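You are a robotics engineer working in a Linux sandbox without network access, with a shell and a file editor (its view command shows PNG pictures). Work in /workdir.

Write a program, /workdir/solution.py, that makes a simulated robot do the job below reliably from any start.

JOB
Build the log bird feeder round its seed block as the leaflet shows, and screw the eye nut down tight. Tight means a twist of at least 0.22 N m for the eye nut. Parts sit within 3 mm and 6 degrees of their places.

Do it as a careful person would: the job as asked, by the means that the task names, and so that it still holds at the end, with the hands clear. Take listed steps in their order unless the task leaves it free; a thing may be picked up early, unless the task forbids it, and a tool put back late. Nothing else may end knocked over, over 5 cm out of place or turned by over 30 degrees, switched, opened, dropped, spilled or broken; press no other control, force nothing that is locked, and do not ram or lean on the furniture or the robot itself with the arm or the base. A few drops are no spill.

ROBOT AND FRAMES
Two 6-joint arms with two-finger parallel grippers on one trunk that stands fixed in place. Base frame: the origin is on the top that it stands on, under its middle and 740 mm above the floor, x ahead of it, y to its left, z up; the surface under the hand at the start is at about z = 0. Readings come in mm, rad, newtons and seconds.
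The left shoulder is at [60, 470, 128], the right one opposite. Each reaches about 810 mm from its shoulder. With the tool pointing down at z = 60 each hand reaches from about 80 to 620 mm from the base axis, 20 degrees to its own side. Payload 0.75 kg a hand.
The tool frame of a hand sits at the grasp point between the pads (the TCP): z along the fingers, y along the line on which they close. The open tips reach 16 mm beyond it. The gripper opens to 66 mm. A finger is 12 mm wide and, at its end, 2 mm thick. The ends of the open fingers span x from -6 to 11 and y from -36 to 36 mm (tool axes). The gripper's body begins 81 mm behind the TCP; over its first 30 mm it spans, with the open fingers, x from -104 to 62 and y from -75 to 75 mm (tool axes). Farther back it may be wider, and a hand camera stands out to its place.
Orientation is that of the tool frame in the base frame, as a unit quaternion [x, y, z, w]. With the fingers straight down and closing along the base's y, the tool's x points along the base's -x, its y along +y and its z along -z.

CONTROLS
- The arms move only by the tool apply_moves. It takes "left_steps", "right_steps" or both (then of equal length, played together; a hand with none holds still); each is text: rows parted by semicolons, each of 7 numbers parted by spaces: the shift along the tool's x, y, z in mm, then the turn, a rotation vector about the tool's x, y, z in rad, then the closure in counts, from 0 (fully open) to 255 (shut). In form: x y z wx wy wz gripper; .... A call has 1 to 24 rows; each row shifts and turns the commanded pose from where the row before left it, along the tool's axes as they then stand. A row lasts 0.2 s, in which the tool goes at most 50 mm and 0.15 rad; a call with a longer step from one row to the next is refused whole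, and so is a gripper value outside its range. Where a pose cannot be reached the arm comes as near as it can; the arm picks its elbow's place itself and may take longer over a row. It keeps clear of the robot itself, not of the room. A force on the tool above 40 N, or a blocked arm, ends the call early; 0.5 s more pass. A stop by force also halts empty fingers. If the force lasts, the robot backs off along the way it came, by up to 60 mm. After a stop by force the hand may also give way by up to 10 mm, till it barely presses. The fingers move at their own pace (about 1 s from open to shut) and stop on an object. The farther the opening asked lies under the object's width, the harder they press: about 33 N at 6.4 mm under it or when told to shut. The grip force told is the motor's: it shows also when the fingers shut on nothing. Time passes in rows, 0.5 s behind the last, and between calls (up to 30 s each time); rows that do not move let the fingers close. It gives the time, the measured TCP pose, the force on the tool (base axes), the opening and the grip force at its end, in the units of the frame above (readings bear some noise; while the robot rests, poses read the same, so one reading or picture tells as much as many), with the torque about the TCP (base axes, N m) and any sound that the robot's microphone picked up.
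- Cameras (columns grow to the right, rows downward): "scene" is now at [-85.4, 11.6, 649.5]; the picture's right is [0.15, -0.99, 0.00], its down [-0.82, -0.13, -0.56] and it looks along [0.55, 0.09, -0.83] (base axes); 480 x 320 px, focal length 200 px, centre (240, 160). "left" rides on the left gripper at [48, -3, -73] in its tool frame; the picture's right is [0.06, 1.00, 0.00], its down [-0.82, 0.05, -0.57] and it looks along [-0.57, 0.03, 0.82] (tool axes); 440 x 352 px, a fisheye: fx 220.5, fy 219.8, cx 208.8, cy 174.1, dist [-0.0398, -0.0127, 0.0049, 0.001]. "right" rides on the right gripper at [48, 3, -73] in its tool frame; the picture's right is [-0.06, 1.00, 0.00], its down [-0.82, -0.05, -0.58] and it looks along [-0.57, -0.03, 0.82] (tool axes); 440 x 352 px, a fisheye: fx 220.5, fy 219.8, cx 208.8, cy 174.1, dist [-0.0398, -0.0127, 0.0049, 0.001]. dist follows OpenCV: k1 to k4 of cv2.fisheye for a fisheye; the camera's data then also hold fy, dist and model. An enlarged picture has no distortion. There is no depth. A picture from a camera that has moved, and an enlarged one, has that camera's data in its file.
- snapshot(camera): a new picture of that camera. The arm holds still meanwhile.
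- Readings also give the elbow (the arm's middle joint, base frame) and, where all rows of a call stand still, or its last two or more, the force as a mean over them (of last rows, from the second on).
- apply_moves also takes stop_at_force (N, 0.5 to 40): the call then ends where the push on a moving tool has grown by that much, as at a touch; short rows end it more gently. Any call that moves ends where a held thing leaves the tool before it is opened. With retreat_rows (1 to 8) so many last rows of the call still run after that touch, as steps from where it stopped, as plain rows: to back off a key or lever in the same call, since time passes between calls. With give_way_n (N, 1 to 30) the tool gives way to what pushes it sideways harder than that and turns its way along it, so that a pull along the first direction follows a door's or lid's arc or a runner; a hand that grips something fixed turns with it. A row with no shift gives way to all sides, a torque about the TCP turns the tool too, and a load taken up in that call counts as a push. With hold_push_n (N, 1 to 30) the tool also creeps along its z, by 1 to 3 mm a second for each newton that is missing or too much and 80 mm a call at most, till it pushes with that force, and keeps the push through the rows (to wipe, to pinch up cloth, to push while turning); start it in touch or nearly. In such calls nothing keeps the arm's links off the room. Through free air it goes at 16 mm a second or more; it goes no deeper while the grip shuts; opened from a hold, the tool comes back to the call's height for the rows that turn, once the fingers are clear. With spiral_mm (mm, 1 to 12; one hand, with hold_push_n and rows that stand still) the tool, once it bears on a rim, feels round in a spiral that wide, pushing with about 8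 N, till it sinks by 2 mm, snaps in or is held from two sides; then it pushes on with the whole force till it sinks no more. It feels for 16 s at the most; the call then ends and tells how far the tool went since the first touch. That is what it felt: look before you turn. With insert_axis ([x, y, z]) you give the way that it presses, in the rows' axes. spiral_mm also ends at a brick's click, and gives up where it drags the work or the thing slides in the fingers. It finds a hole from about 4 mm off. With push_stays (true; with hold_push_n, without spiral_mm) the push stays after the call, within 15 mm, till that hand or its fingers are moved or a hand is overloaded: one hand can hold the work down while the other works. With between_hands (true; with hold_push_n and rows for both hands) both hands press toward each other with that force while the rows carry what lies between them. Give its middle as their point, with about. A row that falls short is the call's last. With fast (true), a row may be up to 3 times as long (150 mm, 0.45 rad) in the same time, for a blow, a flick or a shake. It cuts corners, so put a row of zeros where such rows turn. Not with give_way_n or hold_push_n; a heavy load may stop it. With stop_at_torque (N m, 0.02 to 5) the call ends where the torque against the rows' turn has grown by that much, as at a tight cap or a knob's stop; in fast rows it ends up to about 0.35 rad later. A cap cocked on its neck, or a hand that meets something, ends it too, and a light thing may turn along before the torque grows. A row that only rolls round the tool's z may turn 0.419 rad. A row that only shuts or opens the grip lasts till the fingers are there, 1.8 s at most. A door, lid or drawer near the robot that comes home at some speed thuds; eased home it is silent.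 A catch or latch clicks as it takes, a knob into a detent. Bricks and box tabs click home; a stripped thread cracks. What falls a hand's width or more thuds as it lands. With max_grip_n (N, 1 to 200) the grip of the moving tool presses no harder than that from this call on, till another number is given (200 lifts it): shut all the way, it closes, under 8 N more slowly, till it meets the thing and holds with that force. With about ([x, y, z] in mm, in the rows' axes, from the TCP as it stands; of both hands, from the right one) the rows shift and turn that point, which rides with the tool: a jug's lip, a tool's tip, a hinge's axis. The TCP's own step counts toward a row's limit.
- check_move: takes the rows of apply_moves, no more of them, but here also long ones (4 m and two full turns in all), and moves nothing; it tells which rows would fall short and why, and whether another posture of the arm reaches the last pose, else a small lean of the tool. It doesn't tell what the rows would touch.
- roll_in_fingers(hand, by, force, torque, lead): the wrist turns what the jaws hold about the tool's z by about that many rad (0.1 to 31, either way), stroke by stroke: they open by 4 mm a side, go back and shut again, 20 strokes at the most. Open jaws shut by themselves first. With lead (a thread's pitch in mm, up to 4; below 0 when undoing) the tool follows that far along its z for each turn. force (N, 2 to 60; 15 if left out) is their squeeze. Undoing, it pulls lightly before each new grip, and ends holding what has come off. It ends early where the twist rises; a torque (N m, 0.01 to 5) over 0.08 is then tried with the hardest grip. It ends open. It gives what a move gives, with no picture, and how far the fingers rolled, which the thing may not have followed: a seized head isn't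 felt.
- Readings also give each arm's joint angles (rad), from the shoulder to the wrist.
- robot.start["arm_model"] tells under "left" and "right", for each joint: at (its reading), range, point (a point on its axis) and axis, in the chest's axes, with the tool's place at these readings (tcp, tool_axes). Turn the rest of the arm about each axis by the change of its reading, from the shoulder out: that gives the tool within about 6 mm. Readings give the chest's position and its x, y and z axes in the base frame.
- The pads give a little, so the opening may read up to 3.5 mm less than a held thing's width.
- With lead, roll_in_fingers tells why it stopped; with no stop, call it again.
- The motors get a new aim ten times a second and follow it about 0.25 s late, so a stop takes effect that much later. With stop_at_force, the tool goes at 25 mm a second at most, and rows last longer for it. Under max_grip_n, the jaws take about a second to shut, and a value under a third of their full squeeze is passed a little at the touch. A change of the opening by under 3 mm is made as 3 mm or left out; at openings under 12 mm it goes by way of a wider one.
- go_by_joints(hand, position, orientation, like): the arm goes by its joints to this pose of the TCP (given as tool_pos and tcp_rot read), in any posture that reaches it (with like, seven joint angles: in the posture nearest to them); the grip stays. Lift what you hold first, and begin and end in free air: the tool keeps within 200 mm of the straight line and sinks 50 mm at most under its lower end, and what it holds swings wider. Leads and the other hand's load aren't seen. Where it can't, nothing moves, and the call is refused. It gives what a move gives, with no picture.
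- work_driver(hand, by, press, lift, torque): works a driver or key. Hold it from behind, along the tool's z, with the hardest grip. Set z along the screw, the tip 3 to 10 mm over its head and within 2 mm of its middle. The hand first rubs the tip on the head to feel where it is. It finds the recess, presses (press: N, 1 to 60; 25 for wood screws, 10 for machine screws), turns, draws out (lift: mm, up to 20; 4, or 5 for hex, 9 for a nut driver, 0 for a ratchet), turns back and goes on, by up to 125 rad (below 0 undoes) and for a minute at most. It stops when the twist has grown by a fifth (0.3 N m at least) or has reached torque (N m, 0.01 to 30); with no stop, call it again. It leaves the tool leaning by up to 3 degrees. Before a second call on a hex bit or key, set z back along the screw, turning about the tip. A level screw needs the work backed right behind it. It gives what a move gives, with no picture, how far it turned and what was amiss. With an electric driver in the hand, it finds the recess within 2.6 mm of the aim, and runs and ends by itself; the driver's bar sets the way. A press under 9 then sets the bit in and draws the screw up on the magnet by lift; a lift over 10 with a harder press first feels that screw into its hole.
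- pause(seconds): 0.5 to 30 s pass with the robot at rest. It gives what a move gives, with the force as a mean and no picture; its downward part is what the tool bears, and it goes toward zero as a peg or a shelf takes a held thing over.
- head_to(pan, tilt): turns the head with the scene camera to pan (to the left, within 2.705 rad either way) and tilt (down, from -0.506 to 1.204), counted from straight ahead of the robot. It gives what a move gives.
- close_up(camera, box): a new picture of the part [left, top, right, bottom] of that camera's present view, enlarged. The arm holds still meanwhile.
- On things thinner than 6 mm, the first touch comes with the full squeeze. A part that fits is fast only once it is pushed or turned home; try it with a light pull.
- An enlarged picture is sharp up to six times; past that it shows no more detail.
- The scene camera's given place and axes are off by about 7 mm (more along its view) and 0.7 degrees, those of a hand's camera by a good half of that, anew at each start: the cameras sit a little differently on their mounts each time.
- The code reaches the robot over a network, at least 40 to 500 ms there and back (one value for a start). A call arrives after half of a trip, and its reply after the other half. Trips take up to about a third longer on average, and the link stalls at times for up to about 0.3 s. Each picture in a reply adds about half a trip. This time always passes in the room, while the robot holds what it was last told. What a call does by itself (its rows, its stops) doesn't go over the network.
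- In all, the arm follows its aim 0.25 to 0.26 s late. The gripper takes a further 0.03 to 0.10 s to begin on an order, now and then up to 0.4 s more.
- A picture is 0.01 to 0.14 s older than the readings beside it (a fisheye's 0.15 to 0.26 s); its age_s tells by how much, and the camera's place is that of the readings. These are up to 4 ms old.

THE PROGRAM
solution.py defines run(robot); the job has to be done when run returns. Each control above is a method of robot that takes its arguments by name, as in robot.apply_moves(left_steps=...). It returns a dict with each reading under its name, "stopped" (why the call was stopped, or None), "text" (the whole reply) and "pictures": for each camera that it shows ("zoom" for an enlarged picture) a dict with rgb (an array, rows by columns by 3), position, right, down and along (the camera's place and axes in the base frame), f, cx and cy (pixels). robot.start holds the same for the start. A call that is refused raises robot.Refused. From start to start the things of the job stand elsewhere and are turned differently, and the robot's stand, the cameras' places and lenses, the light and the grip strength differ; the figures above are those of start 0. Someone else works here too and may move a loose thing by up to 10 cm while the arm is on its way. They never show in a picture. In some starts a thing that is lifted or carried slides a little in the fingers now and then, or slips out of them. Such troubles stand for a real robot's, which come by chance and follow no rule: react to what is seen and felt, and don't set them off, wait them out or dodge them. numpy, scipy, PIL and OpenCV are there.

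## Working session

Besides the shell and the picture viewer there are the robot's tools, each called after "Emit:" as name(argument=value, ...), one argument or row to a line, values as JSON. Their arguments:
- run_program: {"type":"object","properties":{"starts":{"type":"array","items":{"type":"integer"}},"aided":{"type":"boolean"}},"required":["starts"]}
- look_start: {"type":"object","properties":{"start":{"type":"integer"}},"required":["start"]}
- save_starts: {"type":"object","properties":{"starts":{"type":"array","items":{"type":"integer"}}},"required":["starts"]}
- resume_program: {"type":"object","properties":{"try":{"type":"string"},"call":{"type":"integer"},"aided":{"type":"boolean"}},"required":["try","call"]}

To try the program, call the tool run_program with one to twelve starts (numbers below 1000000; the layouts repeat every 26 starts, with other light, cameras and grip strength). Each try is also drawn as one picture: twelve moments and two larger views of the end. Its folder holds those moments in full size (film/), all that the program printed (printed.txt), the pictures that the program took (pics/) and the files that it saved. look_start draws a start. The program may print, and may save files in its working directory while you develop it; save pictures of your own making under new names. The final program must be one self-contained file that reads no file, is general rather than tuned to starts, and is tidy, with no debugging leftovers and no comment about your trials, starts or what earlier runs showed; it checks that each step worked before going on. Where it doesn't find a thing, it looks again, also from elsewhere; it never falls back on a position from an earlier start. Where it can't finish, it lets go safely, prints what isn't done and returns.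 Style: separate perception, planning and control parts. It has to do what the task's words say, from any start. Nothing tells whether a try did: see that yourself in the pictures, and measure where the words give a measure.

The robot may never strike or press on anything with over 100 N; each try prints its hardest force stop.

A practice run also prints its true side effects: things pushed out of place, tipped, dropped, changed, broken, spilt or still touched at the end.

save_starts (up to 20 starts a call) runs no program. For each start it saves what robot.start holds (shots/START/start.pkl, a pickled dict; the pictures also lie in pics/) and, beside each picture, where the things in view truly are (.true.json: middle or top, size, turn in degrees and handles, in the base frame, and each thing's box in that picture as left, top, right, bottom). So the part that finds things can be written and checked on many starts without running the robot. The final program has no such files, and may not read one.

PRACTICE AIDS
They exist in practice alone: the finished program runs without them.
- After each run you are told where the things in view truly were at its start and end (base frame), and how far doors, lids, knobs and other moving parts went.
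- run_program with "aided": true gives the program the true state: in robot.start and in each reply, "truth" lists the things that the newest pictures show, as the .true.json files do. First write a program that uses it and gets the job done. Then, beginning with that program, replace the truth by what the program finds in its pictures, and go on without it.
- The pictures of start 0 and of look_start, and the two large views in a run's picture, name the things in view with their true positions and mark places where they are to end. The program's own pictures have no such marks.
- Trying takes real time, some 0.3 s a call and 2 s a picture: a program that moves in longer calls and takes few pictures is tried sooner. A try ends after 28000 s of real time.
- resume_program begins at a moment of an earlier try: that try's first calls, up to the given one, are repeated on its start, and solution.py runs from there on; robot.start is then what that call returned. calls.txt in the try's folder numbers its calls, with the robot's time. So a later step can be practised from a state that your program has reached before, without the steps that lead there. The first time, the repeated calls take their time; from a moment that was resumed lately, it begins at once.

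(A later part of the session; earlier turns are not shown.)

```bash
cd /workdir && cat src/k_job.py
```

```text
# ======================================================================================
# The job
# ======================================================================================

class Job:
    """Works through the leaflet's steps by what is known of the world, and recovers from troubles."""

    TRIES, STROKES = 12, 70

    def __init__(self, robot):
        self.rig, self.world = Rig(robot), World()
        self.eyes = Eyes(self.rig, self.world)
        self.hands = Hands(self.rig, self.world, self.eyes)
        self.tries, self.relaid = collections.Counter(), collections.Counter()
        self.upset, self.tight_strokes = False, 0

    def stage(self):
        """How many seats are still empty."""
        return sum(len(seats) for _, seats in self.world.open_steps())

    def holder(self):
        return next((arm for arm in self.rig.arms if arm.held), None)

    def done(self):
        """The nut is tight down on the collar; if it stands higher, it has to feel tight twice."""
        if self.stage() or not self.tight_strokes:
            return False
        return self.tight_strokes > 1 or self.world.of(NUT)[0].local[2, 3] < NUT_DOWN + 3

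    def work(self):
        while not self.done() and self.tries[self.stage()] < (self.TRIES if self.stage() else self.STROKES):
            self.tries[self.stage()] += 1
            self.attempt(self.advance)

    def attempt(self, action, *arguments):
        """Do something; a trouble is told and noted, for the next round to deal with."""
        try:
            action(*arguments)
        except (Trouble, ValueError) as trouble:
            print(f'Trouble: {trouble}')
            self.upset = True
            if isinstance(trouble, Slip) and trouble.arm.held:
                self.hands.lose(trouble.arm)

    def advance(self):
        """Put the next part in its place, or give the nut a stroke."""
        world = self.world
        if world.floor is None:
            self.begin()
        if self.upset:
            self.recover()
        if world.stale:
            self.survey()
        for arm in self.rig.arms:
            if arm.drift.lost:
                self.hands.orient(arm)
        if self.holder() and (world.doubted() or self.tries[self.stage()] % 3 == 0):
            self.set_aside(self.holder())
        while world.doubted():
            self.check(world.doubted()[0])
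        if not self.stage():
            self.tight_strokes = self.tight_strokes + 1 if self.hands.stroke(world.of(NUT)[0]) else 0
            return
        kind, seats = world.open_steps()[0]
        if self.holder() and self.holder().held.kind is not kind:
            self.set_aside(self.holder())
        seat = max(seats, key=lambda seat: self.planner(kind, seat).hardness) if len(seats) > 1 else seats[0]
        self.deliver(self.holder() or self.fetch(kind, seat), seat)

    def begin(self):
        """Raise both hands out of the head camera's view, set up the cameras and find the parts."""
        for arm in self.rig.arms:
            if not arm.aim_known:
                arm.follow((arm.joints - 0.22 * np.eye(6)[1])[None], free=False)
                arm.renew_aim(self.hands.rest_pose(arm))
            self.eyes.calibrate_hand(arm)
        self.eyes.first_survey()

    def recover(self):
        """Get the hands clear. What they may have disturbed has to be looked at again."""
        world = self.world
        nearest = min(np.linalg.norm((arm.hand.position - world.floor.position)[:2]) for arm in self.rig.arms)
        if nearest < 150 and not self.holder():
            world.doubt_top()
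        self.upset, world.stale = False, True
        for arm in sorted(self.rig.arms, key=lambda arm: bool(arm.held)):
            self.hands.withdraw(arm)

    def survey(self):
        for arm in sorted(self.rig.arms, key=lambda arm: bool(arm.held)):
            self.hands.park(arm)
        self.eyes.survey()

    def check(self, part):
        """Look at a part of the feeder from a few sides. If askew it is to be laid again; if gone, to be sought."""
        world, findings, votes = self.world, [], 0
        while len(findings) < 3 and votes <= 0:
            arm = self.hands.view(part.middle, near(part.kind), part)
            findings.append(self.eyes.judge(arm, part) if arm else Finding(0.4, 0.0, part.local))
            votes += 1 if part.sure else -1
        clear = (finding for finding in findings if finding.share >= min(part.kind.bar + 0.08, 0.4))
        findings, part.sure = sorted(clear, key=lambda finding: finding.askew), True
        middle = findings[len(findings) // 2] if findings else None
        if middle and (middle.askew <= 1 or self.relaid[self.stage()] >= 3):
            return
        self.relaid[self.stage()] += 1
        for other in world.above(part):
            other.attach(None)
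        if middle:
            part.parent, part.local = None, world.floor.pose @ middle.local
        else:
            world.forget(part)
            world.doubt_top()

    def locate(self, kind):
        """Look about till a loose part of this kind is known, and all such have been seen well."""
        world, places, surveyed = self.world, search_places(self.world, kind), False
        for _ in range(30):
            doubtful = [part for part in world.loose(kind) if not part.sure]
            if doubtful:
                self.explore(kind, doubtful[0].middle, near(kind), doubtful[0])
            elif world.loose(kind):
                return
            elif not surveyed:
                self.survey()
                surveyed = True
            elif places:
                self.explore(kind, places.pop(0), 210.0)
        raise Trouble(f'no {kind.name} is to be found')

    def explore(self, kind, place, distance, part=None):
        arm = self.hands.view(place, distance, part)
        if arm:
            self.eyes.explore(arm, kind, place)
        elif part:
            self.world.forget(part)

    def planner(self, kind, seat):
        retry = max(self.tries[self.stage()] - 1, 0)
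        return Planner(self.rig.arms, self.hands.obstacles(), kind, self.world.floor.pose @ seat, retry)

    def fetch(self, kind, seat):
        """Take up a part for this seat, first one that lies on the feeder; return the arm."""
        self.locate(kind)
        self.clear_feeder(kind)
        parts = [part for part in self.world.strays() if part.kind is kind] or self.world.loose(kind)
        if kind is COLLAR and parts[0].pose[2, 2] > 0.9 and parts[0].position[2] < RAIL_TOP - 3:
            self.hands.perch(parts[0])
        planner = self.planner(kind, seat)
        grip = planner.taking(parts) or planner.lifting(parts)
        if grip is None:
            parts[0].sure = False
            if self.tries[self.stage()] > 1:
                self.make_room(parts[0])
            raise Trouble(f'no hand can take the {kind.name}')
        self.hands.take(grip)
        return grip.arm

    def clear_feeder(self, kind):
        """Lay aside what lies loose on the feeder, from the top down, but for a last part of this kind."""
        strays = sorted((part for part in self.world.strays() if part.sure), key=lambda part: part.middle[2])
        while [part.kind for part in strays] not in ([], [kind]):
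            self.move_away(strays.pop())

    def make_room(self, part):
        """Move the nearest of the loose parts round this one to somewhere else; failing that, push this one clear."""
        def gap(other):
            return other.shape.distance(carry(inverse(other.pose) @ part.pose, part.kind.dots)).min()

        for other in sorted((other for other in self.world.loose() if other is not part and gap(other) < 80), key=gap):
            if self.move_away(other, [elbow_room(part)]):
                return
        self.hands.shove(part)

    def move_away(self, part, avoid=()):
        """Lay a loose part down somewhere else; tell whether a hand could take it."""
        grip = self.planner(part.kind, inverse(self.world.floor.pose) @ part.pose).lifting([part])
        if grip:
            self.hands.take(grip)
            self.set_aside(grip.arm, avoid=avoid)
        return bool(grip)

    def deliver(self, arm, seat):
        """Seat the held part, handing it over first where that helps; lay it down if its grip does not allow that."""
        kind = arm.held.kind
        planner = self.planner(kind, seat)
        cost, place = planner.held_seating(arm)
        if cost > planner.HAND_OVER + planner.hardness:
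            meeting = planner.meeting(arm, inverse(arm.held.local)[None], np.array([arm.width]), np.zeros(1))
            if meeting and meeting[2].cost < cost:
                self.hands.hand_over(arm, *meeting[1:])
                arm = meeting[2].arm
                cost, place = planner.held_seating(arm)
        if not np.isfinite(cost):
            self.set_aside(arm, planner)
            return
        self.hands.park(self.rig.other(arm))
        put = self.hands.start_nut if kind is NUT else self.hands.lay if kind.mouth is None else self.hands.thread
        put(arm, seat @ inverse(planner.seat) @ place)

    def set_aside(self, arm, planner=None, avoid=()):
        """Lay the held part down; given a planner, if possible so that there is a way from there to its seat."""
        kind = arm.held.kind
        for rests in (kind.lyings, hanging_poses(arm)):
            places = resting_places(arm, rests, self.world.table, [*self.hands.obstacles(), *avoid], self.hands.random)
            if len(places):
                break
        else:
            raise Trouble(f'there is no place to lay the {kind.name} down')
        self.hands.park(self.rig.other(arm))
        useful = (place for place in places if planner and planner.taking([Part(kind, place)]))
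        self.hands.put_down(arm, next(useful, places[0]))

    def finish(self):
        """Lay down what is still held, take the hands clear and tell how things stand."""
        for arm in self.rig.arms if self.world.floor else ():
            self.attempt(self.hands.withdraw, arm)
            for _ in range(3):
                if arm.held:
                    self.attempt(self.set_aside, arm)
            self.attempt(self.hands.park, arm)
        lacking = [f'{len(seats)} x {kind.name}' for kind, seats in self.world.open_steps()]
        if self.done():
            print('The feeder is built and the eye nut is tight.')
        elif lacking:
            print(f'Not done. Still to be put in place: {", ".join(lacking)}; then the eye nut has to be tightened.')
        else:
            print('Not done: the eye nut is not tight.')


def run(robot):
    job = Job(robot)
    try:
        job.work()
    finally:
        job.finish()
```

```bash
cd /workdir && cat src/j_hands.py
```

```text
# ======================================================================================
# Control: handling the parts
# ======================================================================================

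HARDEST = 200.0
TIGHT = 0.3


class Hands:
    """What the hands do with the parts, each step guided and checked by looks or by feel."""

    def __init__(self, rig, world, eyes):
        self.rig, self.world, self.eyes = rig, world, eyes
        self.gauges = {arm: TwistGauge() for arm in rig.arms}
        self.random = np.random.default_rng(0)

    def obstacles(self):
        """The surroundings, and the parts that no hand holds."""
        held = [arm.held for arm in self.rig.arms]
        return [body for body in (self.world.room, *self.world.parts) if body not in held]

    def space(self, arm, but=None):
        """The room that all things, but perhaps one, leave to an arm."""
        other = self.rig.other(arm)
        return Space([body for body in (*self.obstacles(), *other.bodies, other.held) if body not in (None, but)])

    def need_room(self, arm, goal, opening, but=None):
        """Make sure that there is still room for a hand at its goal, which a look may have changed."""
        if clearance(arm.link, arm.drift.posture(goal)[None], opening, self.space(arm, but))[0] < -2:
            raise Trouble(f'there is no room for the {arm.side} hand')

    @staticmethod
    def rest_pose(arm):
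        return tool_at((300, np.sign(arm.link.shoulder[1]) * 480, 290))

    def park(self, arm):
        if apart(arm.hand.pose, self.rest_pose(arm))[0] > 40:
            arm.travel(self.rest_pose(arm), self.space(arm))

    def back_off(self, arm):
        arm.glide(arm.hand.pose @ shift(z=-BACK_OFF))
        self.withdraw(arm)

    def withdraw(self, arm):
        """Draw a hand straight out from among things: upward if it holds a part, else backward."""
        if arm.held and arm.held.kind is NUT and apart(arm.held.pose, self.world.floor.pose @ shift(z=ROD_TOP))[0] < 6:
            self.leave_if_caught(arm)
        space = self.space(arm)
        if not arm.held and arm.closure == SHUT:
            arm.spread(arm.opening + 12)
        for _ in range(10 if arm.held else 2):
            goal = shift(z=25) @ arm.hand.pose if arm.held else arm.hand.pose @ shift(z=-20)
            posture, cost = strain(arm.link, goal)
            now, then = clearance(arm.link, np.array([arm.joints, posture]), arm.opening, space, arm.load())
            nearer = then < (min(now - 3, 0) if arm.held else now - 1)
            if nearer or not np.isfinite(cost) or jumps([arm.joints, posture]) or now > (6 if arm.held else 15):
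                return
            arm.glide(goal, pace=8.0, free=False)

    def orient(self, arm):
        """Learn anew where a hand truly is, from an overview; take another one unless it shows things clearly."""
        side = np.sign(arm.link.shoulder[1])
        overviews = [(400, 300, -10, -30), (430, 260, 0, -55), (380, 330, -15, -10)]
        for x, y, lean, toward in overviews + overviews[:1]:
            arm.drift.forget()
            arm.travel(tool_at((x, side * y, 230), lean, side * toward), self.space(arm))
            with contextlib.suppress(Trouble):
                if self.eyes.look(arm) > 0.68:
                    return

    def view(self, place, distance, part=None):
        """Bring an empty hand's camera so near to a place, where perhaps a part lies; return the arm."""
        blockers = [body for body in self.obstacles() if body is not part]
        plan = plan_view(self.rig.arms, place, distance, Space(self.obstacles()), blockers, self.random)
        if plan is None:
            return None
        arm, goal = plan
        self.park(self.rig.other(arm))
        arm.travel(goal, self.space(arm))
        arm.spread(FULL_OPENING)
        return arm

    def approach(self, arm, station, **sights):
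        """Go to a station near things; where the hand's place there is in doubt, look from farther back first."""
        for back in (130.0, 70.0):
            doubt = arm.drift.doubt(arm.drift.posture(station))
            if np.sqrt(np.trace(doubt[:3, :3])) > back / 14:
                stops = [shift(z=up) @ station @ shift(z=up - back) for up in (0, back / 2, back)]
                costs = stance_costs(arm.link, np.array([stops]), arm.opening, self.space(arm))
                if np.isfinite(costs.min()):
                    arm.travel(stops[np.argmin(costs)], self.space(arm))
                    self.eyes.look(arm, **sights)
        arm.travel(station, self.space(arm))

    def close_on(self, grip, helper=None, sink=0.0, force=None):
        """Bring the fingers round a part, guided by the hand's camera, and close them.

        With sink, the tips first go down onto the ground; they are eased off it if they stick there.
        """
        arm, part, tool = grip.arm, grip.part, grip.tool
        part.sure = False
        arm.spread(grip.width + (10 if helper else 12))
        self.approach(arm, part.pose @ tool @ shift(z=-BACK_OFF), helper=helper)
        for _ in range(3):
            close = (part.middle, 45.0) if part.kind in (COLLAR, NUT) else None
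            if self.eyes.look(arm, part, close=close, helper=helper) < part.kind.bar:
                raise Trouble(f'the {part.kind.name} is not where it was')
            self.need_room(arm, part.pose @ tool, arm.opening, part)
            station = part.pose @ tool @ shift(z=-BACK_OFF)
            distance, angle = apart(station, arm.hand.pose)
            if distance < 7 and angle < 5:
                break
            arm.travel(station, self.space(arm))
        arm.glide(part.pose @ tool @ shift(z=-14), within=2.0)
        arm.glide(part.pose @ tool, within=1.3)
        if sink:
            arm.glide(shift(z=-sink) @ part.pose @ tool, pace=4.0, free=False)
        arm.squeeze(force or part.kind.squeeze)
        for _ in range(4 if sink else 0):
            if arm.opening > grip.width + 2:
                arm.dip(-1.0)
                arm.squeeze(force or part.kind.squeeze)
        if abs(arm.opening + 1.5 - grip.width) > 4:
            raise Trouble(f'the fingers have not closed on the {part.kind.name}')
        part.attach(arm.hand)
        arm.held, arm.width, part.sure = part, grip.width, True

    def take(self, grip):
        arm = grip.arm
        self.park(self.rig.other(arm))
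        self.close_on(grip, sink=3.0 * (grip.part.kind is COLLAR and grip.part.pose[2, 2] > 0))
        arm.glide(shift(z=25) @ arm.hand.pose)
        self.withdraw(arm)

    def leave(self, arm, parent, local, room):
        """Let go of the held part, which then has this pose, opening by so much; and back off."""
        part = arm.held
        part.parent, part.local = parent, local
        arm.let_go(room)
        self.back_off(arm)
        return part

    def put_down(self, arm, place):
        """Lay the held part on a level top, in this pose."""
        place_in_air = shift(z=arm.held.kind.drop) @ place
        self.approach(arm, shift(z=25) @ place_in_air @ inverse(arm.held.local))
        with contextlib.suppress(Trouble):
            self.eyes.look(arm)
        arm.glide(shift(z=-3) @ place_in_air @ inverse(arm.held.local), pace=3.0, free=False)
        arm.held.sure = False
        self.leave(arm, None, place, 10)

    def shove(self, part):
        """Push a loose part with shut fingers to where there is more room round it, if there is a way."""
        plan = plan_shove(self.rig.arms, part, [body for body in self.obstacles() if body is not part], self.random)
        if plan is None:
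            return
        arm, start, end = plan
        self.park(self.rig.other(arm))
        arm.spread(0.0)
        self.approach(arm, start @ shift(z=-BACK_OFF))
        self.eyes.look(arm)
        arm.glide(start @ shift(z=-14), within=2.0)
        arm.glide(start, within=1.5)
        arm.glide(end, pace=6.0, free=False)
        part.pose = end @ inverse(start) @ part.pose
        self.back_off(arm)

    def pinch(self, grip):
        """Lift the collar by its cone, which slides out of a firm grip; a light one holds it, if not every time."""
        arm, collar = grip.arm, grip.part
        for _ in range(8):
            self.close_on(grip, sink=4.0, force=4.0)
            stood = collar.pose
            with contextlib.suppress(Slip):
                arm.glide(shift(z=13) @ arm.hand.pose, pace=3.0, free=False)
                if arm.opening > 24:
                    return
                arm.glide(stood @ inverse(collar.local), pace=3.0, free=False)
            collar.parent, collar.local, arm.held = None, stood, None
        raise Trouble('the collar slides out of the fingers')

    def perch(self, collar):
        """If it can be done, set the collar on a rail narrower than it, so that the fingers can reach past its rim."""
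        plan = plan_perch(self.rig.arms, collar, rail_spots(self.world), Space(self.obstacles()))
        if plan is None:
            return
        grip, place = plan
        arm = grip.arm
        self.park(self.rig.other(arm))
        self.pinch(grip)
        arm.travel(shift(z=13) @ place @ inverse(collar.local), self.space(arm), pace=12.0)
        rail = min(self.world.of(PARTS_TRAY, RACK), key=lambda part: apart(part.pose, place)[0])
        place = inverse(rail.pose) @ place
        self.eyes.look(arm, rail)
        arm.glide(shift(z=3) @ rail.pose @ place @ inverse(collar.local), pace=4.0, within=1.2)
        self.leave(arm, None, pose((*collar.position[:2], RAIL_TOP)), 12)

    def hand_over(self, giver, place, grip):
        """Hold the part at this place in the air, and have the other hand take it."""
        self.park(grip.arm)
        giver.travel(place @ inverse(giver.held.local), self.space(giver))
        self.eyes.look(giver)
        self.close_on(grip._replace(part=giver.held), giver)
        giver.let_go(10)
        self.back_off(giver)
        self.park(giver)

    def lose(self, arm):
        """Note that the held part has slipped: perhaps onto its seat, else to somewhere else."""
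        part, arm.held, floor = arm.held, None, self.world.floor
        kind, seats = self.world.open_steps()[0]
        below = [seat for seat in seats if np.linalg.norm((part.pose - floor.pose @ seat)[:2, 3]) < 10]
        if below and kind is part.kind:
            part.parent, part.local, part.sure = floor, below[0], False
        else:
            self.world.forget(part)

    def hover(self, arm, seat, height):
        return shift(z=height) @ self.world.floor.pose @ seat @ inverse(arm.held.local)

    def misfit(self, arm, seat, marks):
        """How far the marks of the held part are from their places."""
        return carry(arm.held.pose, marks) - carry(self.world.floor.pose @ seat, marks)

    def align(self, arm, seat, height, marks, within, **sights):
        """Look and correct, till the marks of the held part are within so many mm of straight above their places."""
        for _ in range(5):
            self.eyes.look(arm, **sights)
            if self.world.doubted():
                raise Trouble('the feeder has been disturbed')
            error = self.misfit(arm, seat, marks)
            if np.linalg.norm(error[:, :2], axis=1).max() < within and np.abs(error[:, 2] - height).max() < 2.0:
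                return
            arm.settle(self.hover(arm, seat, height), 0.7 * within, carry(arm.held.local, marks))

    def release(self, arm, seat, helper=None):
        """Leave the held part on its seat, and see whether it sits right."""
        arm.held.sure = False
        self.eyes.judge(helper or arm, self.leave(arm, self.world.floor, seat, 7))

    def lead(self, arm, place, depth):
        """The shift, in the floor's frame, that a dip by so many mm takes back at this place."""
        floor = self.world.floor.pose
        return shift(*(-depth * arm.swerve((floor @ place)[:3, 3]) @ floor[:3, :3]))

    def sink(self, arm, seat, marks, beyond):
        """Dip the held part so many mm beyond its seat; tell how high over it the part has stayed."""
        arm.dip(self.misfit(arm, seat, marks)[:, 2].mean() + beyond)
        return self.misfit(arm, seat, marks)[:, 2].mean()

    def lay(self, arm, seat):
        """Lay the held log or gable into the notches, anew while it stays high, and leave the wall upright."""
        part, marks = arm.held, [(-NOTCH_AT, 0, 0), (NOTCH_AT, 0, 0)]
        self.approach(arm, self.hover(arm, seat, 25))
        self.eyes.look(arm)
        self.need_room(arm, self.hover(arm, seat, 0), arm.width + 7)
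        aim = self.lead(arm, seat, 6.0) @ seat
        for _ in range(3):
            arm.glide(self.hover(arm, aim, 8))
            self.align(arm, aim, 8, marks, 1.0)
            home = self.sink(arm, seat, marks, 2.0) < 1.0 or self.sink(arm, seat, marks, 5.0) < 1.8
            if home:
                break
        if self.misfit(arm, seat, marks)[:, 2].mean() > 4:
            raise Trouble(f'the {part.kind.name} does not go into the notches')
        arm.settle(self.hover(arm, seat, 0), 1.9, carry(part.local, marks))
        self.release(arm, seat)
        part.sure = part.sure and home

    def watch(self, arm, seat):
        """Bring the other hand's camera to where it sees the held part come onto its seat; return that arm or None."""
        helper, is_nut = self.rig.other(arm), arm.held.kind is NUT
        angles = np.linspace(0, FIRST_TURN, 3 if is_nut else 1)
        seated = [self.hover(arm, seat @ turn(Z, -angle), 0) for angle in angles]
        stations = (arm.hand.pose, *seated, seated[-1] @ shift(z=-BACK_OFF))
        busy = [body for station in stations for body in arm.bodies_at(station, arm.opening)]
        height, distance = (ROD_TOP + 3, 170.0) if is_nut else (130.0, 260.0)
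        space, place = Space([*self.obstacles(), *busy, arm.held]), carry(self.world.floor.pose, height * Z)
        across = is_nut * unit(place - arm.camera.position)
        plan = plan_view([helper], place, distance, space, busy, self.random, 62.0, across)
        if plan:
            helper.travel(plan[1], self.space(helper))
            helper.spread(FULL_OPENING)
        return plan and helper

    def sight_rod(self, arm, above, rod, helper):
        """From beside a station above it, look past the held part at the tip of the rod."""
        aside = np.maximum(arm.camera.pose[:3, 1], (-1, -1, 0))
        stations = np.array([shift(*(aside * distance)) @ above for distance in (25, 15, 0)])
        costs = stance_costs(arm.link, stations[None], arm.opening, self.space(arm))
        arm.glide(stations[np.argmax(np.isfinite(costs))])
        for _ in range(2):
            self.eyes.look(arm, self.world.floor, close=(rod - 5 * Z, 35.0), helper=helper)

    def entries(self, arm, seat, depth):
        """Set the held part's hole on the tip of the rod and lower it by about so much, again and again.

        Each time, this yields the sights that guide it: for the roof and the nut, the other hand
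        watches. After two misses the aim is varied in a widening spiral.
        """
        kind, floor = arm.held.kind, self.world.floor
        top, mouth, rod = entry_height(kind, seat), [kind.mouth * Z], carry(floor.pose, ROD_TOP * Z)
        self.approach(arm, self.hover(arm, seat, top + 15))
        helper = self.watch(arm, seat) if kind in (ROOF, NUT) else None
        self.eyes.look(arm, helper=helper, head=(rod - 90 * Z, 150.0))
        close = {ROOF: (rod - 80 * Z, 125.0), COLLAR: (rod, 40.0), NUT: (rod + 8 * Z, 40.0)}.get(kind)
        sights = dict(helper=helper, head=(rod - 20 * Z, 110.0), close=close)
        self.need_room(arm, self.hover(arm, seat, kind.drop), arm.width + 7)
        lead = self.lead(arm, shift(z=ROD_TOP), 3.0)
        for attempt in range(8):
            if attempt and not np.isfinite(strain(arm.link, self.hover(arm, seat, top))[1]):
                break
            if kind in (COLLAR, NUT) and attempt % 3 == 0:
                self.sight_rod(arm, self.hover(arm, seat, top + 15), rod, helper)
            scatter = rotation(2.4 * attempt * Z)[0] * (attempt > 1) * (0.6 + 0.2 * attempt)
            aim = shift(*scatter) @ lead @ seat
            arm.glide(self.hover(arm, aim, top + 3))
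            self.align(arm, aim, top + 3, mouth, 0.5, **sights)
            self.sink(arm, seat, mouth, depth + 3 - top)
            yield sights
        raise Trouble(f'the {kind.name} does not go over the rod')

    def thread(self, arm, seat):
        """Lower the held part down the rod onto its seat."""
        kind, top = arm.held.kind, entry_height(arm.held.kind, seat)
        for sights in self.entries(arm, seat, 6.0):
            self.eyes.look(arm, **sights)
            error = self.misfit(arm, seat, [kind.mouth * Z])[0]
            if error[2] < top - 3 and np.linalg.norm(error[:2]) < 5:
                break
            arm.dip(error[2] - top - 5)
        for height in np.linspace(top, 12, int(top / 50) + 1)[1:]:
            arm.glide(self.hover(arm, seat, height), pace=10.0, free=False)
            self.eyes.look(arm)
        arm.glide(self.hover(arm, seat, kind.drop), pace=4.0, free=False)
        self.release(arm, seat, sights['helper'])

    def start_nut(self, arm, seat):
        """Set the nut on the rod and give it its first turn, till the thread has caught."""
        for _ in self.entries(arm, seat, 2.0):
            start, axis = self.hover(arm, seat, -5), self.world.floor.pose
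            span = free_turn(arm.link, start, axis, FIRST_TURN, 2 * FIRST_TURN, self.space(arm))
            arm.trace(clockwise(start, axis, np.linspace(0, span, 30)), free=False)
            if self.leave_if_caught(arm):
                return

    def leave_if_caught(self, arm):
        """Pull lightly at the held nut, and leave it on the rod if it does not come up; tell whether it is left."""
        height = arm.held.position[2]
        arm.dip(-14.0)
        if arm.held.position[2] < height + 4.5:
            arm.dip(0.0)
            self.leave_nut(arm, ROD_TOP - 2)
        return not arm.held

    def leave_nut(self, arm, height):
        floor = self.world.floor
        angle = heading((inverse(floor.pose) @ arm.held.pose)[:3, 0])
        self.leave(arm, floor, shift(z=height) @ turn(Z, angle), 15)

    def stroke(self, nut):
        """Turn the nut on by one hand's stroke, bearing down so that the feeder stays; tell whether it is tight."""
        plan = plan_stroke(self.rig.arms, nut, Space([body for body in self.obstacles() if body is not nut]))
        if plan is None:
            raise Trouble('no hand reaches the eye nut')
        grip, span = plan
        arm, gauge = grip.arm, self.gauges[grip.arm]
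        self.park(self.rig.other(arm))
        self.close_on(grip, force=HARDEST)
        start, axis, height = arm.hand.pose, pose(nut.position), (inverse(self.world.floor.pose) @ nut.pose)[2, 3]
        span, angle, twists = free_turn(arm.link, start, axis, 9, span, self.space(arm)), 0.0, [0.0, 0.0]
        try:
            while angle < span and min(twists[-2:]) < TIGHT:
                loaded = twists[-1] > TIGHT / 2
                step = (span - angle) / np.ceil((span - angle) / (12 if loaded else 26))
                arm.bear_down(30.0 if loaded else 20.0)
                arm.trace(clockwise(start, axis, angle + np.linspace(0, step, 8)[1:]), pace=30.0, free=False)
                angle = round(angle + step, 3)
                twists.append(gauge.twist(arm.hand.pose, arm.torque))
            arm.bear_down(0.0)
        finally:
            self.leave_nut(arm, height - angle / 360)
        return min(twists[-2:]) >= TIGHT
```

```bash
cd /workdir && cat src/i_looks.py
```

```text
# ======================================================================================
# Perception: looking through the robot's cameras
# ======================================================================================

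# The share of a part's outline that shows, how far off its seat it is (1: just too far), and its pose on the floor.
Finding = collections.namedtuple('Finding', 'share askew local')


class Eyes:
    """Takes pictures, and brings the world and the hands into line with them."""

    BARS = (0.72, 0.66, 0.6, 0.52)

    def __init__(self, rig, world):
        self.rig, self.world = rig, world
        self.head = self.wide = None

    def _picture(self, camera, box=None):
        if box is None:
            return self.rig.call('snapshot', camera=camera)['pictures'][camera]
        return self.rig.call('close_up', camera=camera, box=[int(edge) for edge in box])['pictures']['zoom']

    def _close_view(self, name, whole, centre, radius):
        """An enlarged view of a ball of space, from the camera that took the whole view."""
        middle = whole.project(centre)
        half = max(radius * whole.focal[0] / np.linalg.norm(centre - whole.position), 27)
        half = np.minimum(np.array([1.5 if name == 'scene' else 1, 1]) * int(min(half, 130)), whole.size // 2)
        middle = np.clip(middle, half, whole.size - half).round()
        return View(self._picture(name, [*(middle - half), *(middle + half)]), whole.parent)

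    def _panorama(self):
        """Six enlarged pictures of the table, joined into one view."""
        tile = np.array([3, 2]) * min(int(self.wide.focal[0] / 5), 53)
        top = self.wide.project(np.array([760.0, 0, 70]))[1]
        corner = np.clip([self.wide.size[0] / 2 - 1.5 * tile[0], top], 0, self.wide.size - tile * (3, 2)).astype(int)
        rows = [[self._picture('scene', [*(corner + tile * (i, j)), *(corner + tile * (i + 1, j + 1))])
                 for i in range(3)] for j in range(2)]
        joined = np.vstack([np.hstack([picture['rgb'] for picture in row]) for row in rows])
        return View(dict(rows[0][0], rgb=joined), self.head)

    def _robot_in(self, view):
        """The bodies of the robot that may show in a view."""
        own = [arm.palm for arm in self.rig.arms if view.rides_on(arm.hand)]
        return [body for body in self.rig.bodies() if body not in own]

    def blockers(self, view):
        """All that may hide something from a view."""
        return [self.world.table, *self.world.parts, *self._robot_in(view)]

    def calibrate_hand(self, arm):
        """Find where the hand's camera sits, from the fingertips at several openings.

        For the first, rough fit all that is dark gets one shade, so that only the fingers' outline shows.
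        """
        camera, shots = arm.camera, []
        camera.balance(self._picture(arm.side))
        for opening in (25.0, 45.0, FULL_OPENING):
            arm.spread(opening)
            shots.append((self._picture(arm.side, (100, 80, 320, 300)), arm.tips, arm.roots))
        given, options = camera.local, []
        for (x, y), level in itertools.product(((0, 0), (5, 0), (-5, 0), (0, 5), (0, -5)), (105, 130, 85)):
            camera.local = given
            fit = Fit([(View(camera.flattened(picture, level), camera), *fingers) for picture, *fingers in shots],
                      {camera: information(4.0, 0.4)})
            camera.local = shift(x, y) @ given
            share = fit.run((24, 16, 12, 8, 5, 3)).support(*(body for _, tips, _ in shots for body in tips))[0]
            options.append((share, camera.local))
            if share > 0.75:
                break
        camera.local = max(options, key=lambda option: option[0])[1]
        fit.sights = [(View(picture, camera), *fingers) for picture, *fingers in shots]
        fit.run((2, 1, 1))

    def first_survey(self):
        """Find all things from the head; turn it and start anew while one of the fixtures is missing."""
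        for pan, tilt in ((0.0, 0.9), (0.1, 0.82), (-0.1, 0.96)):
            self.rig.call('head_to', pan=pan, tilt=tilt)
            self._survey_anew()
            if not any(self.world.lacks(kind) for kind in FIXTURES):
                return
        if self.world.lacks(FLOOR):
            raise Trouble('the feeder floor is not in sight')

    def _survey_anew(self):
        """Set up the head camera by the things that stand on the table, and find the parts."""
        world, picture = self.world, self._picture('scene')
        self.head = Camera(given_pose(picture))
        self.head.balance(picture)
        self.wide = View(picture, self.head)
        view = self._panorama()
        world.table, world.parts = find_table(self.wide), []
        if not world.discover(view, (RACK, FLOOR), self.rig.bodies(), (0.7, 0.6, 0.5)):
            return
        ahead = self.head.pose[:3, 2]
        along = shift(*(ahead * np.mean([part.position[2] for part in world.parts]) / -ahead[2]))
        for body in (self.head, *world.parts):
            body.pose = along @ body.pose
        self._settle(view, world.parts, [], information(12.0, 0.7))
        world.table = find_table(self.wide)
        world.room = surroundings(world.table)
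        for leaflet in world.discover(self.wide, (LEAFLET,), self.rig.bodies(), (0.75, 0.6, 0.4)):
            lower(leaflet, self.head.position, [])
        world.discover(view, KINDS[1:], self.rig.bodies(), self.BARS)
        for tray in world.of(PARTS_TRAY):
            standing = [gable for gable in world.of(GABLE) if gable.pose[2, 2] > 0.9]
            if sum(carry(inverse(tray.pose), gable.position)[1] for gable in standing) > 0:
                tray.pose = tray.pose @ turn(Z, 180)
        self._settle(view, world.of(*KINDS[1:]), world.of(FLOOR, RACK, PARTS_TRAY), information(5.0, 0.5))
        for part in world.of(LOG, GABLE, ROOF):
            on_rails = abs(part.position[2] - RAIL_TOP - NOTCH_FLAT) < 1.2
            part.sure = part.pose[2, 2] > 0.9 and (part.kind is ROOF or on_rails)

    def _settle(self, view, parts, grounds, head_belief=None):
        """Put these parts down on the grounds, and fit them (and perhaps the head camera) to a view."""
        for part in sorted(parts, key=lambda part: part.kind not in FIXTURES):
            lower(part, view.position, grounds)
        free = {part: rest_belief(part.kind) for part in parts}
        if head_belief is not None:
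            free[self.head] = head_belief
        return Fit([(view, parts, self.blockers(view))], free).run((4.0, 2.0, 1.5))

    def _discover(self, view, kinds, bars):
        """Add and return the lacking parts of these kinds that a view shows, and still shows once they are put down."""
        world = self.world
        grounds = [part for part in world.parts if part.sure and part.kind is not LEAFLET]
        found = world.discover(view, kinds, self._robot_in(view), bars)
        fit = found and self._settle(view, found, grounds)
        false = [part for part in found
                 if weighed(fit.support(part)) < part.kind.bar - 0.1 or not on_table(world.table, part)]
        world.parts = [part for part in world.parts if part not in false]
        return [part for part in found if part not in false]

    def survey(self):
        """From the head: follow the feeder if it has moved, forget what has gone and find what is lacking."""
        world, view = self.world, self._panorama()
        parts, feeder = world.loose(), world.feeder()
        free = {part: rest_belief(part.kind, 0.05, 3.0, 3.0) for part in (*parts, world.floor)}
        free[self.head] = information(2.5, 0.2)
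        traced = [*parts, *feeder, *world.of(RACK, PARTS_TRAY)]
        fit = Fit([(view, traced, self.blockers(view))], free).run((4.0, 2.0, 1.5))
        gone = [part for part in parts
                if fit.support(part)[0] < part.kind.bar and fit.support(part)[1] > 0.8 * part.kind.size]
        share = fit.support(*feeder)[0]
        fit.undo([part for part in parts if apart(part.local, fit.belief[part])[0] < 5])
        for part in gone:
            world.forget(part)
        if share < 0.55:
            self._follow_feeder(view, share)
        self._discover(view, [kind for kind in KINDS if kind not in FIXTURES], self.BARS)
        world.stale = False

    def _follow_feeder(self, view, share):
        """Seek the feeder round its last place; take the new place if more of its outline shows there."""
        feeder, blockers = self.world.feeder(), self.blockers(view)
        floor, before = feeder[0], feeder[0].pose
        floor.pose = best_slide(view, feeder, blockers, before, 112.0, 90.0)[0]
        fit = Fit([(view, feeder, blockers)], {floor: rest_belief(FLOOR)}).run((6.0, 3.0, 1.5))
        if fit.support(*feeder)[0] < share + 0.05:
            floor.pose = before

    def explore(self, arm, kind, place):
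        """From the hand: find parts of a kind round a place, anew unless one is clearly as it was thought to be."""
        for part in self.world.loose(kind):
            if not part.sure and np.linalg.norm(part.middle - place) < 30:
                if kind is NUT:
                    self.world.forget(part)
                elif self._confirm(arm, part, 0.68):
                    return
        self.look(arm)
        for part in self._discover(View(self._picture(arm.side), arm.camera), [kind], self.BARS[-1:] * 2):
            if np.linalg.norm(part.middle - place) < 50 + kind.size / 4:
                self._confirm(arm, part, kind.bar + 0.05)

    def _confirm(self, arm, part, bar):
        """Look closely at a part. It becomes sure if such a share of its outline shows, and is forgotten if not."""
        part.sure = self.look(arm, part, close=(part.middle, 0.6 * part.kind.size + 15), variants=part.mix_ups) > bar
        if not part.sure:
            self.world.forget(part)
        return part.sure

    def judge(self, arm, part):
        """Look at a part of the feeder, which becomes sure if it clearly sits right; return what was found."""
        seat, kind = part.local, part.kind
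        variants = [turn(Z, angle) for angle in range(20, 180, 20)] if kind is NUT else ()
        share = self.look(arm, part, close=(part.middle, 45.0) if kind in (COLLAR, NUT) else None, variants=variants)
        found, askew = part.local, 0.0
        if kind is not NUT:
            error, part.local = offset(found, seat), seat
            askew = max(np.linalg.norm(error[:2]) / 2.7, abs(error[2]) / (2.5 + kind.drop),
                        np.linalg.norm(error[3:]) / (5 * DEG))
        part.sure = share > 0.45 and askew < 0.85
        return Finding(share, askew, found)

    def _sight(self, view):
        """The parts that lie in a view, with all that may hide them."""
        parts = [part for part in self.world.parts if part.kind is not LEAFLET
                 and view.shows(view.project(carry(part.pose, part.kind.dots))).any()]
        return view, parts, self.blockers(view)

    def _belief(self, part):
        """How firmly a part that is being worked on is taken to be where it was."""
        if part.parent is None:
            return rest_belief(part.kind, slip=4.0, swing=4.0, tilt=3.0 if part.pose[2, 2] > 0.98 else 6.0)
        if part.parent is not self.world.floor:
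            return information((1.5, 0.5, 1.5), (1.5, 3.0, 1.5), part.parent.pose)
        return information((0.3, 0.3, 1.0), (0.2, 0.2, 10.0)) if part.kind is NUT else information(2.0, 3.0)

    def look(self, arm, target=None, close=None, helper=None, head=None, variants=()):
        """Fit the hand, what it holds, the feeder and the target to new pictures.

        Returns the share of the target's outline that shows, or without a target that of all things.
        close and head are balls (centre, radius) to enlarge in the hand's and the head's camera; helper
        is the other arm, whose camera then looks too; variants are other turns that the target may have.
        With the floor as the target, the roof and the collar are fitted anew in their play round the rod.
        """
        world, arms = self.world, [arm, helper] if helper else [arm]
        wholes = [View(self._picture(each.side), each.camera) for each in arms]
        closes = [self._close_view(each.side, whole, *close) for each, whole in zip(arms, wholes) if close]
        sights = [self._sight(view) for view in wholes + closes]
        from_head = [self._sight(self._close_view('scene', self.wide, *head))] if head else []
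        seen = list(dict.fromkeys(part for _, parts, _ in sights + from_head for part in parts))
        worked = [part for part in seen if part is target or any(part is each.held for each in self.rig.arms)]
        others = [part for part in world.loose() if part in seen and part is not target]
        free = {each.hand: np.linalg.inv(each.drift.doubt(each.joints)) for each in arms}
        free.update({part: information(2.0, 2.0) for part in others})
        free[world.floor] = information((2.0, 2.0, 0.1), (0.1, 0.1, 0.7))
        laid = [part for part in world.feeder()
                if part in seen and part is not target and part.kind in (SEED_BLOCK, LOG, GABLE)]
        free.update({part: information((0.8, 0.8, 0.2), (0.2, 0.2, 0.8)) for part in laid})
        free.update({part: self._belief(part) for part in worked})
        if target is world.floor:
            free.update({part: information(1.5, 2.0) for part in world.feeder() if part.kind in (ROOF, COLLAR)})
        if head:
            free[self.head] = information(2.5, 0.2)
        for each, whole in zip(arms, wholes):
            self._swing_hand(each, whole, seen)
        fit = Fit(sights + from_head, free).run((8.0, 4.0, 2.0, 1.2))
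        supports, (share, length) = {part: fit.support(part) for part in seen}, fit.support(*seen)
        fit.undo(others + laid + [self.head] * bool(head))
        if share < 0.38 and length > 200:
            fit.undo(free)
            arm.drift.misses += 1
            raise Trouble(f'the {arm.side} camera does not show things where they should be')
        for each in arms:
            each.drift.learn(each.joints, each.hand.pose, fit.covariance_of(each.hand))
        for part in others:
            if part.sure and supports[part][0] < 0.25 and supports[part][1] > 200:
                part.sure, world.stale = False, True
        for part in laid:
            if supports[part][0] < 0.18 and supports[part][1] > 300 and world.of(ROOF) == world.loose(ROOF):
                for each in (part, *world.above(part)):
                    each.sure = False
        for part in worked:
            if part.kind in (LOG, GABLE) and part.parent:
                supports[part] = self._find_notches(sights, part, part.parent.pose @ fit.belief[part])
            if part.kind not in FIXTURES:
                supports[part] = self._reconsider(sights, part, supports[part], variants if part is target else ())
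            if part.kind is LOG:
                mend_roll(sights, part, 0.05 if close else 0.35 if part is arm.held else 0.2)
        if arm.held in seen and supports[arm.held][0] < arm.held.kind.bar / 1.5 and supports[arm.held][1] > 200:
            raise Trouble(f'the {arm.held.kind.name} has shifted in the fingers')
        return weighed(supports.get(target, (0.0, 0.0)), 250.0 if close else 100.0) if target else share

    def _swing_hand(self, arm, view, seen):
        """Where the hand's lean is in much doubt, find it roughly by the colours."""
        doubt = np.sqrt(np.diag(arm.drift.doubt(arm.joints))[3:].sum()) / DEG
        resting = [part for part in seen if not part.rides_on(arm.hand)]
        if doubt > 1.5 and resting:
            wrist = carry(arm.hand.pose, -150 * Z)
            swing_into_place([view], arm.hand, wrist, resting, self.blockers(view), min(2.5 * doubt, 7.0))

    def _find_notches(self, sights, part, before):
        """A log's outline hardly shows where it is lengthwise: try it at several places along its former one."""
        starts = [before @ shift(x=along) for along in (0, -3, 3, -6, 6)]
        return best_fit(sights, part, [*starts, part.pose], self._belief(part), (2.0, 1.2))

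    def _reconsider(self, sights, part, support, variants):
        """Try a fitted part also where it may have slid or been pushed to, and in other turns; return its support."""
        starts = [part.pose] + [part.pose @ variant for variant in variants]
        held = part.parent not in (None, self.world.floor)
        frame = part.parent.pose @ turn(X, 90) if held else pose(part.middle)
        if part.kind is NUT and held and support[0] < 0.68:
            slips = [shift(x, y) @ turn(Z, angle) for x in (0, -4, 4) for y in (0, -4, 4) for angle in (0, -12, 12)]
            starts = frame @ slips @ inverse(frame) @ part.pose
            return best_fit(sights, part, starts, self._belief(part), (12.0, 6.0, 3.0, 1.2))
        if part.kind is not NUT and (part.parent is not self.world.floor or part.kind.mouth is None):
            view, _, blockers = sights[0]
            reach, degrees = (15.0, 12.0) if support[0] > 0.5 else (24.0, 48.0)
            elsewhere, gain = best_slide(view, [part], blockers, frame, reach, degrees)
            starts += [elsewhere] if gain > 0.05 else []
        if len(starts) == 1:
            return support
        return best_fit(sights, part, starts, self._belief(part), lead=0.08 if held else 0.02)
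```

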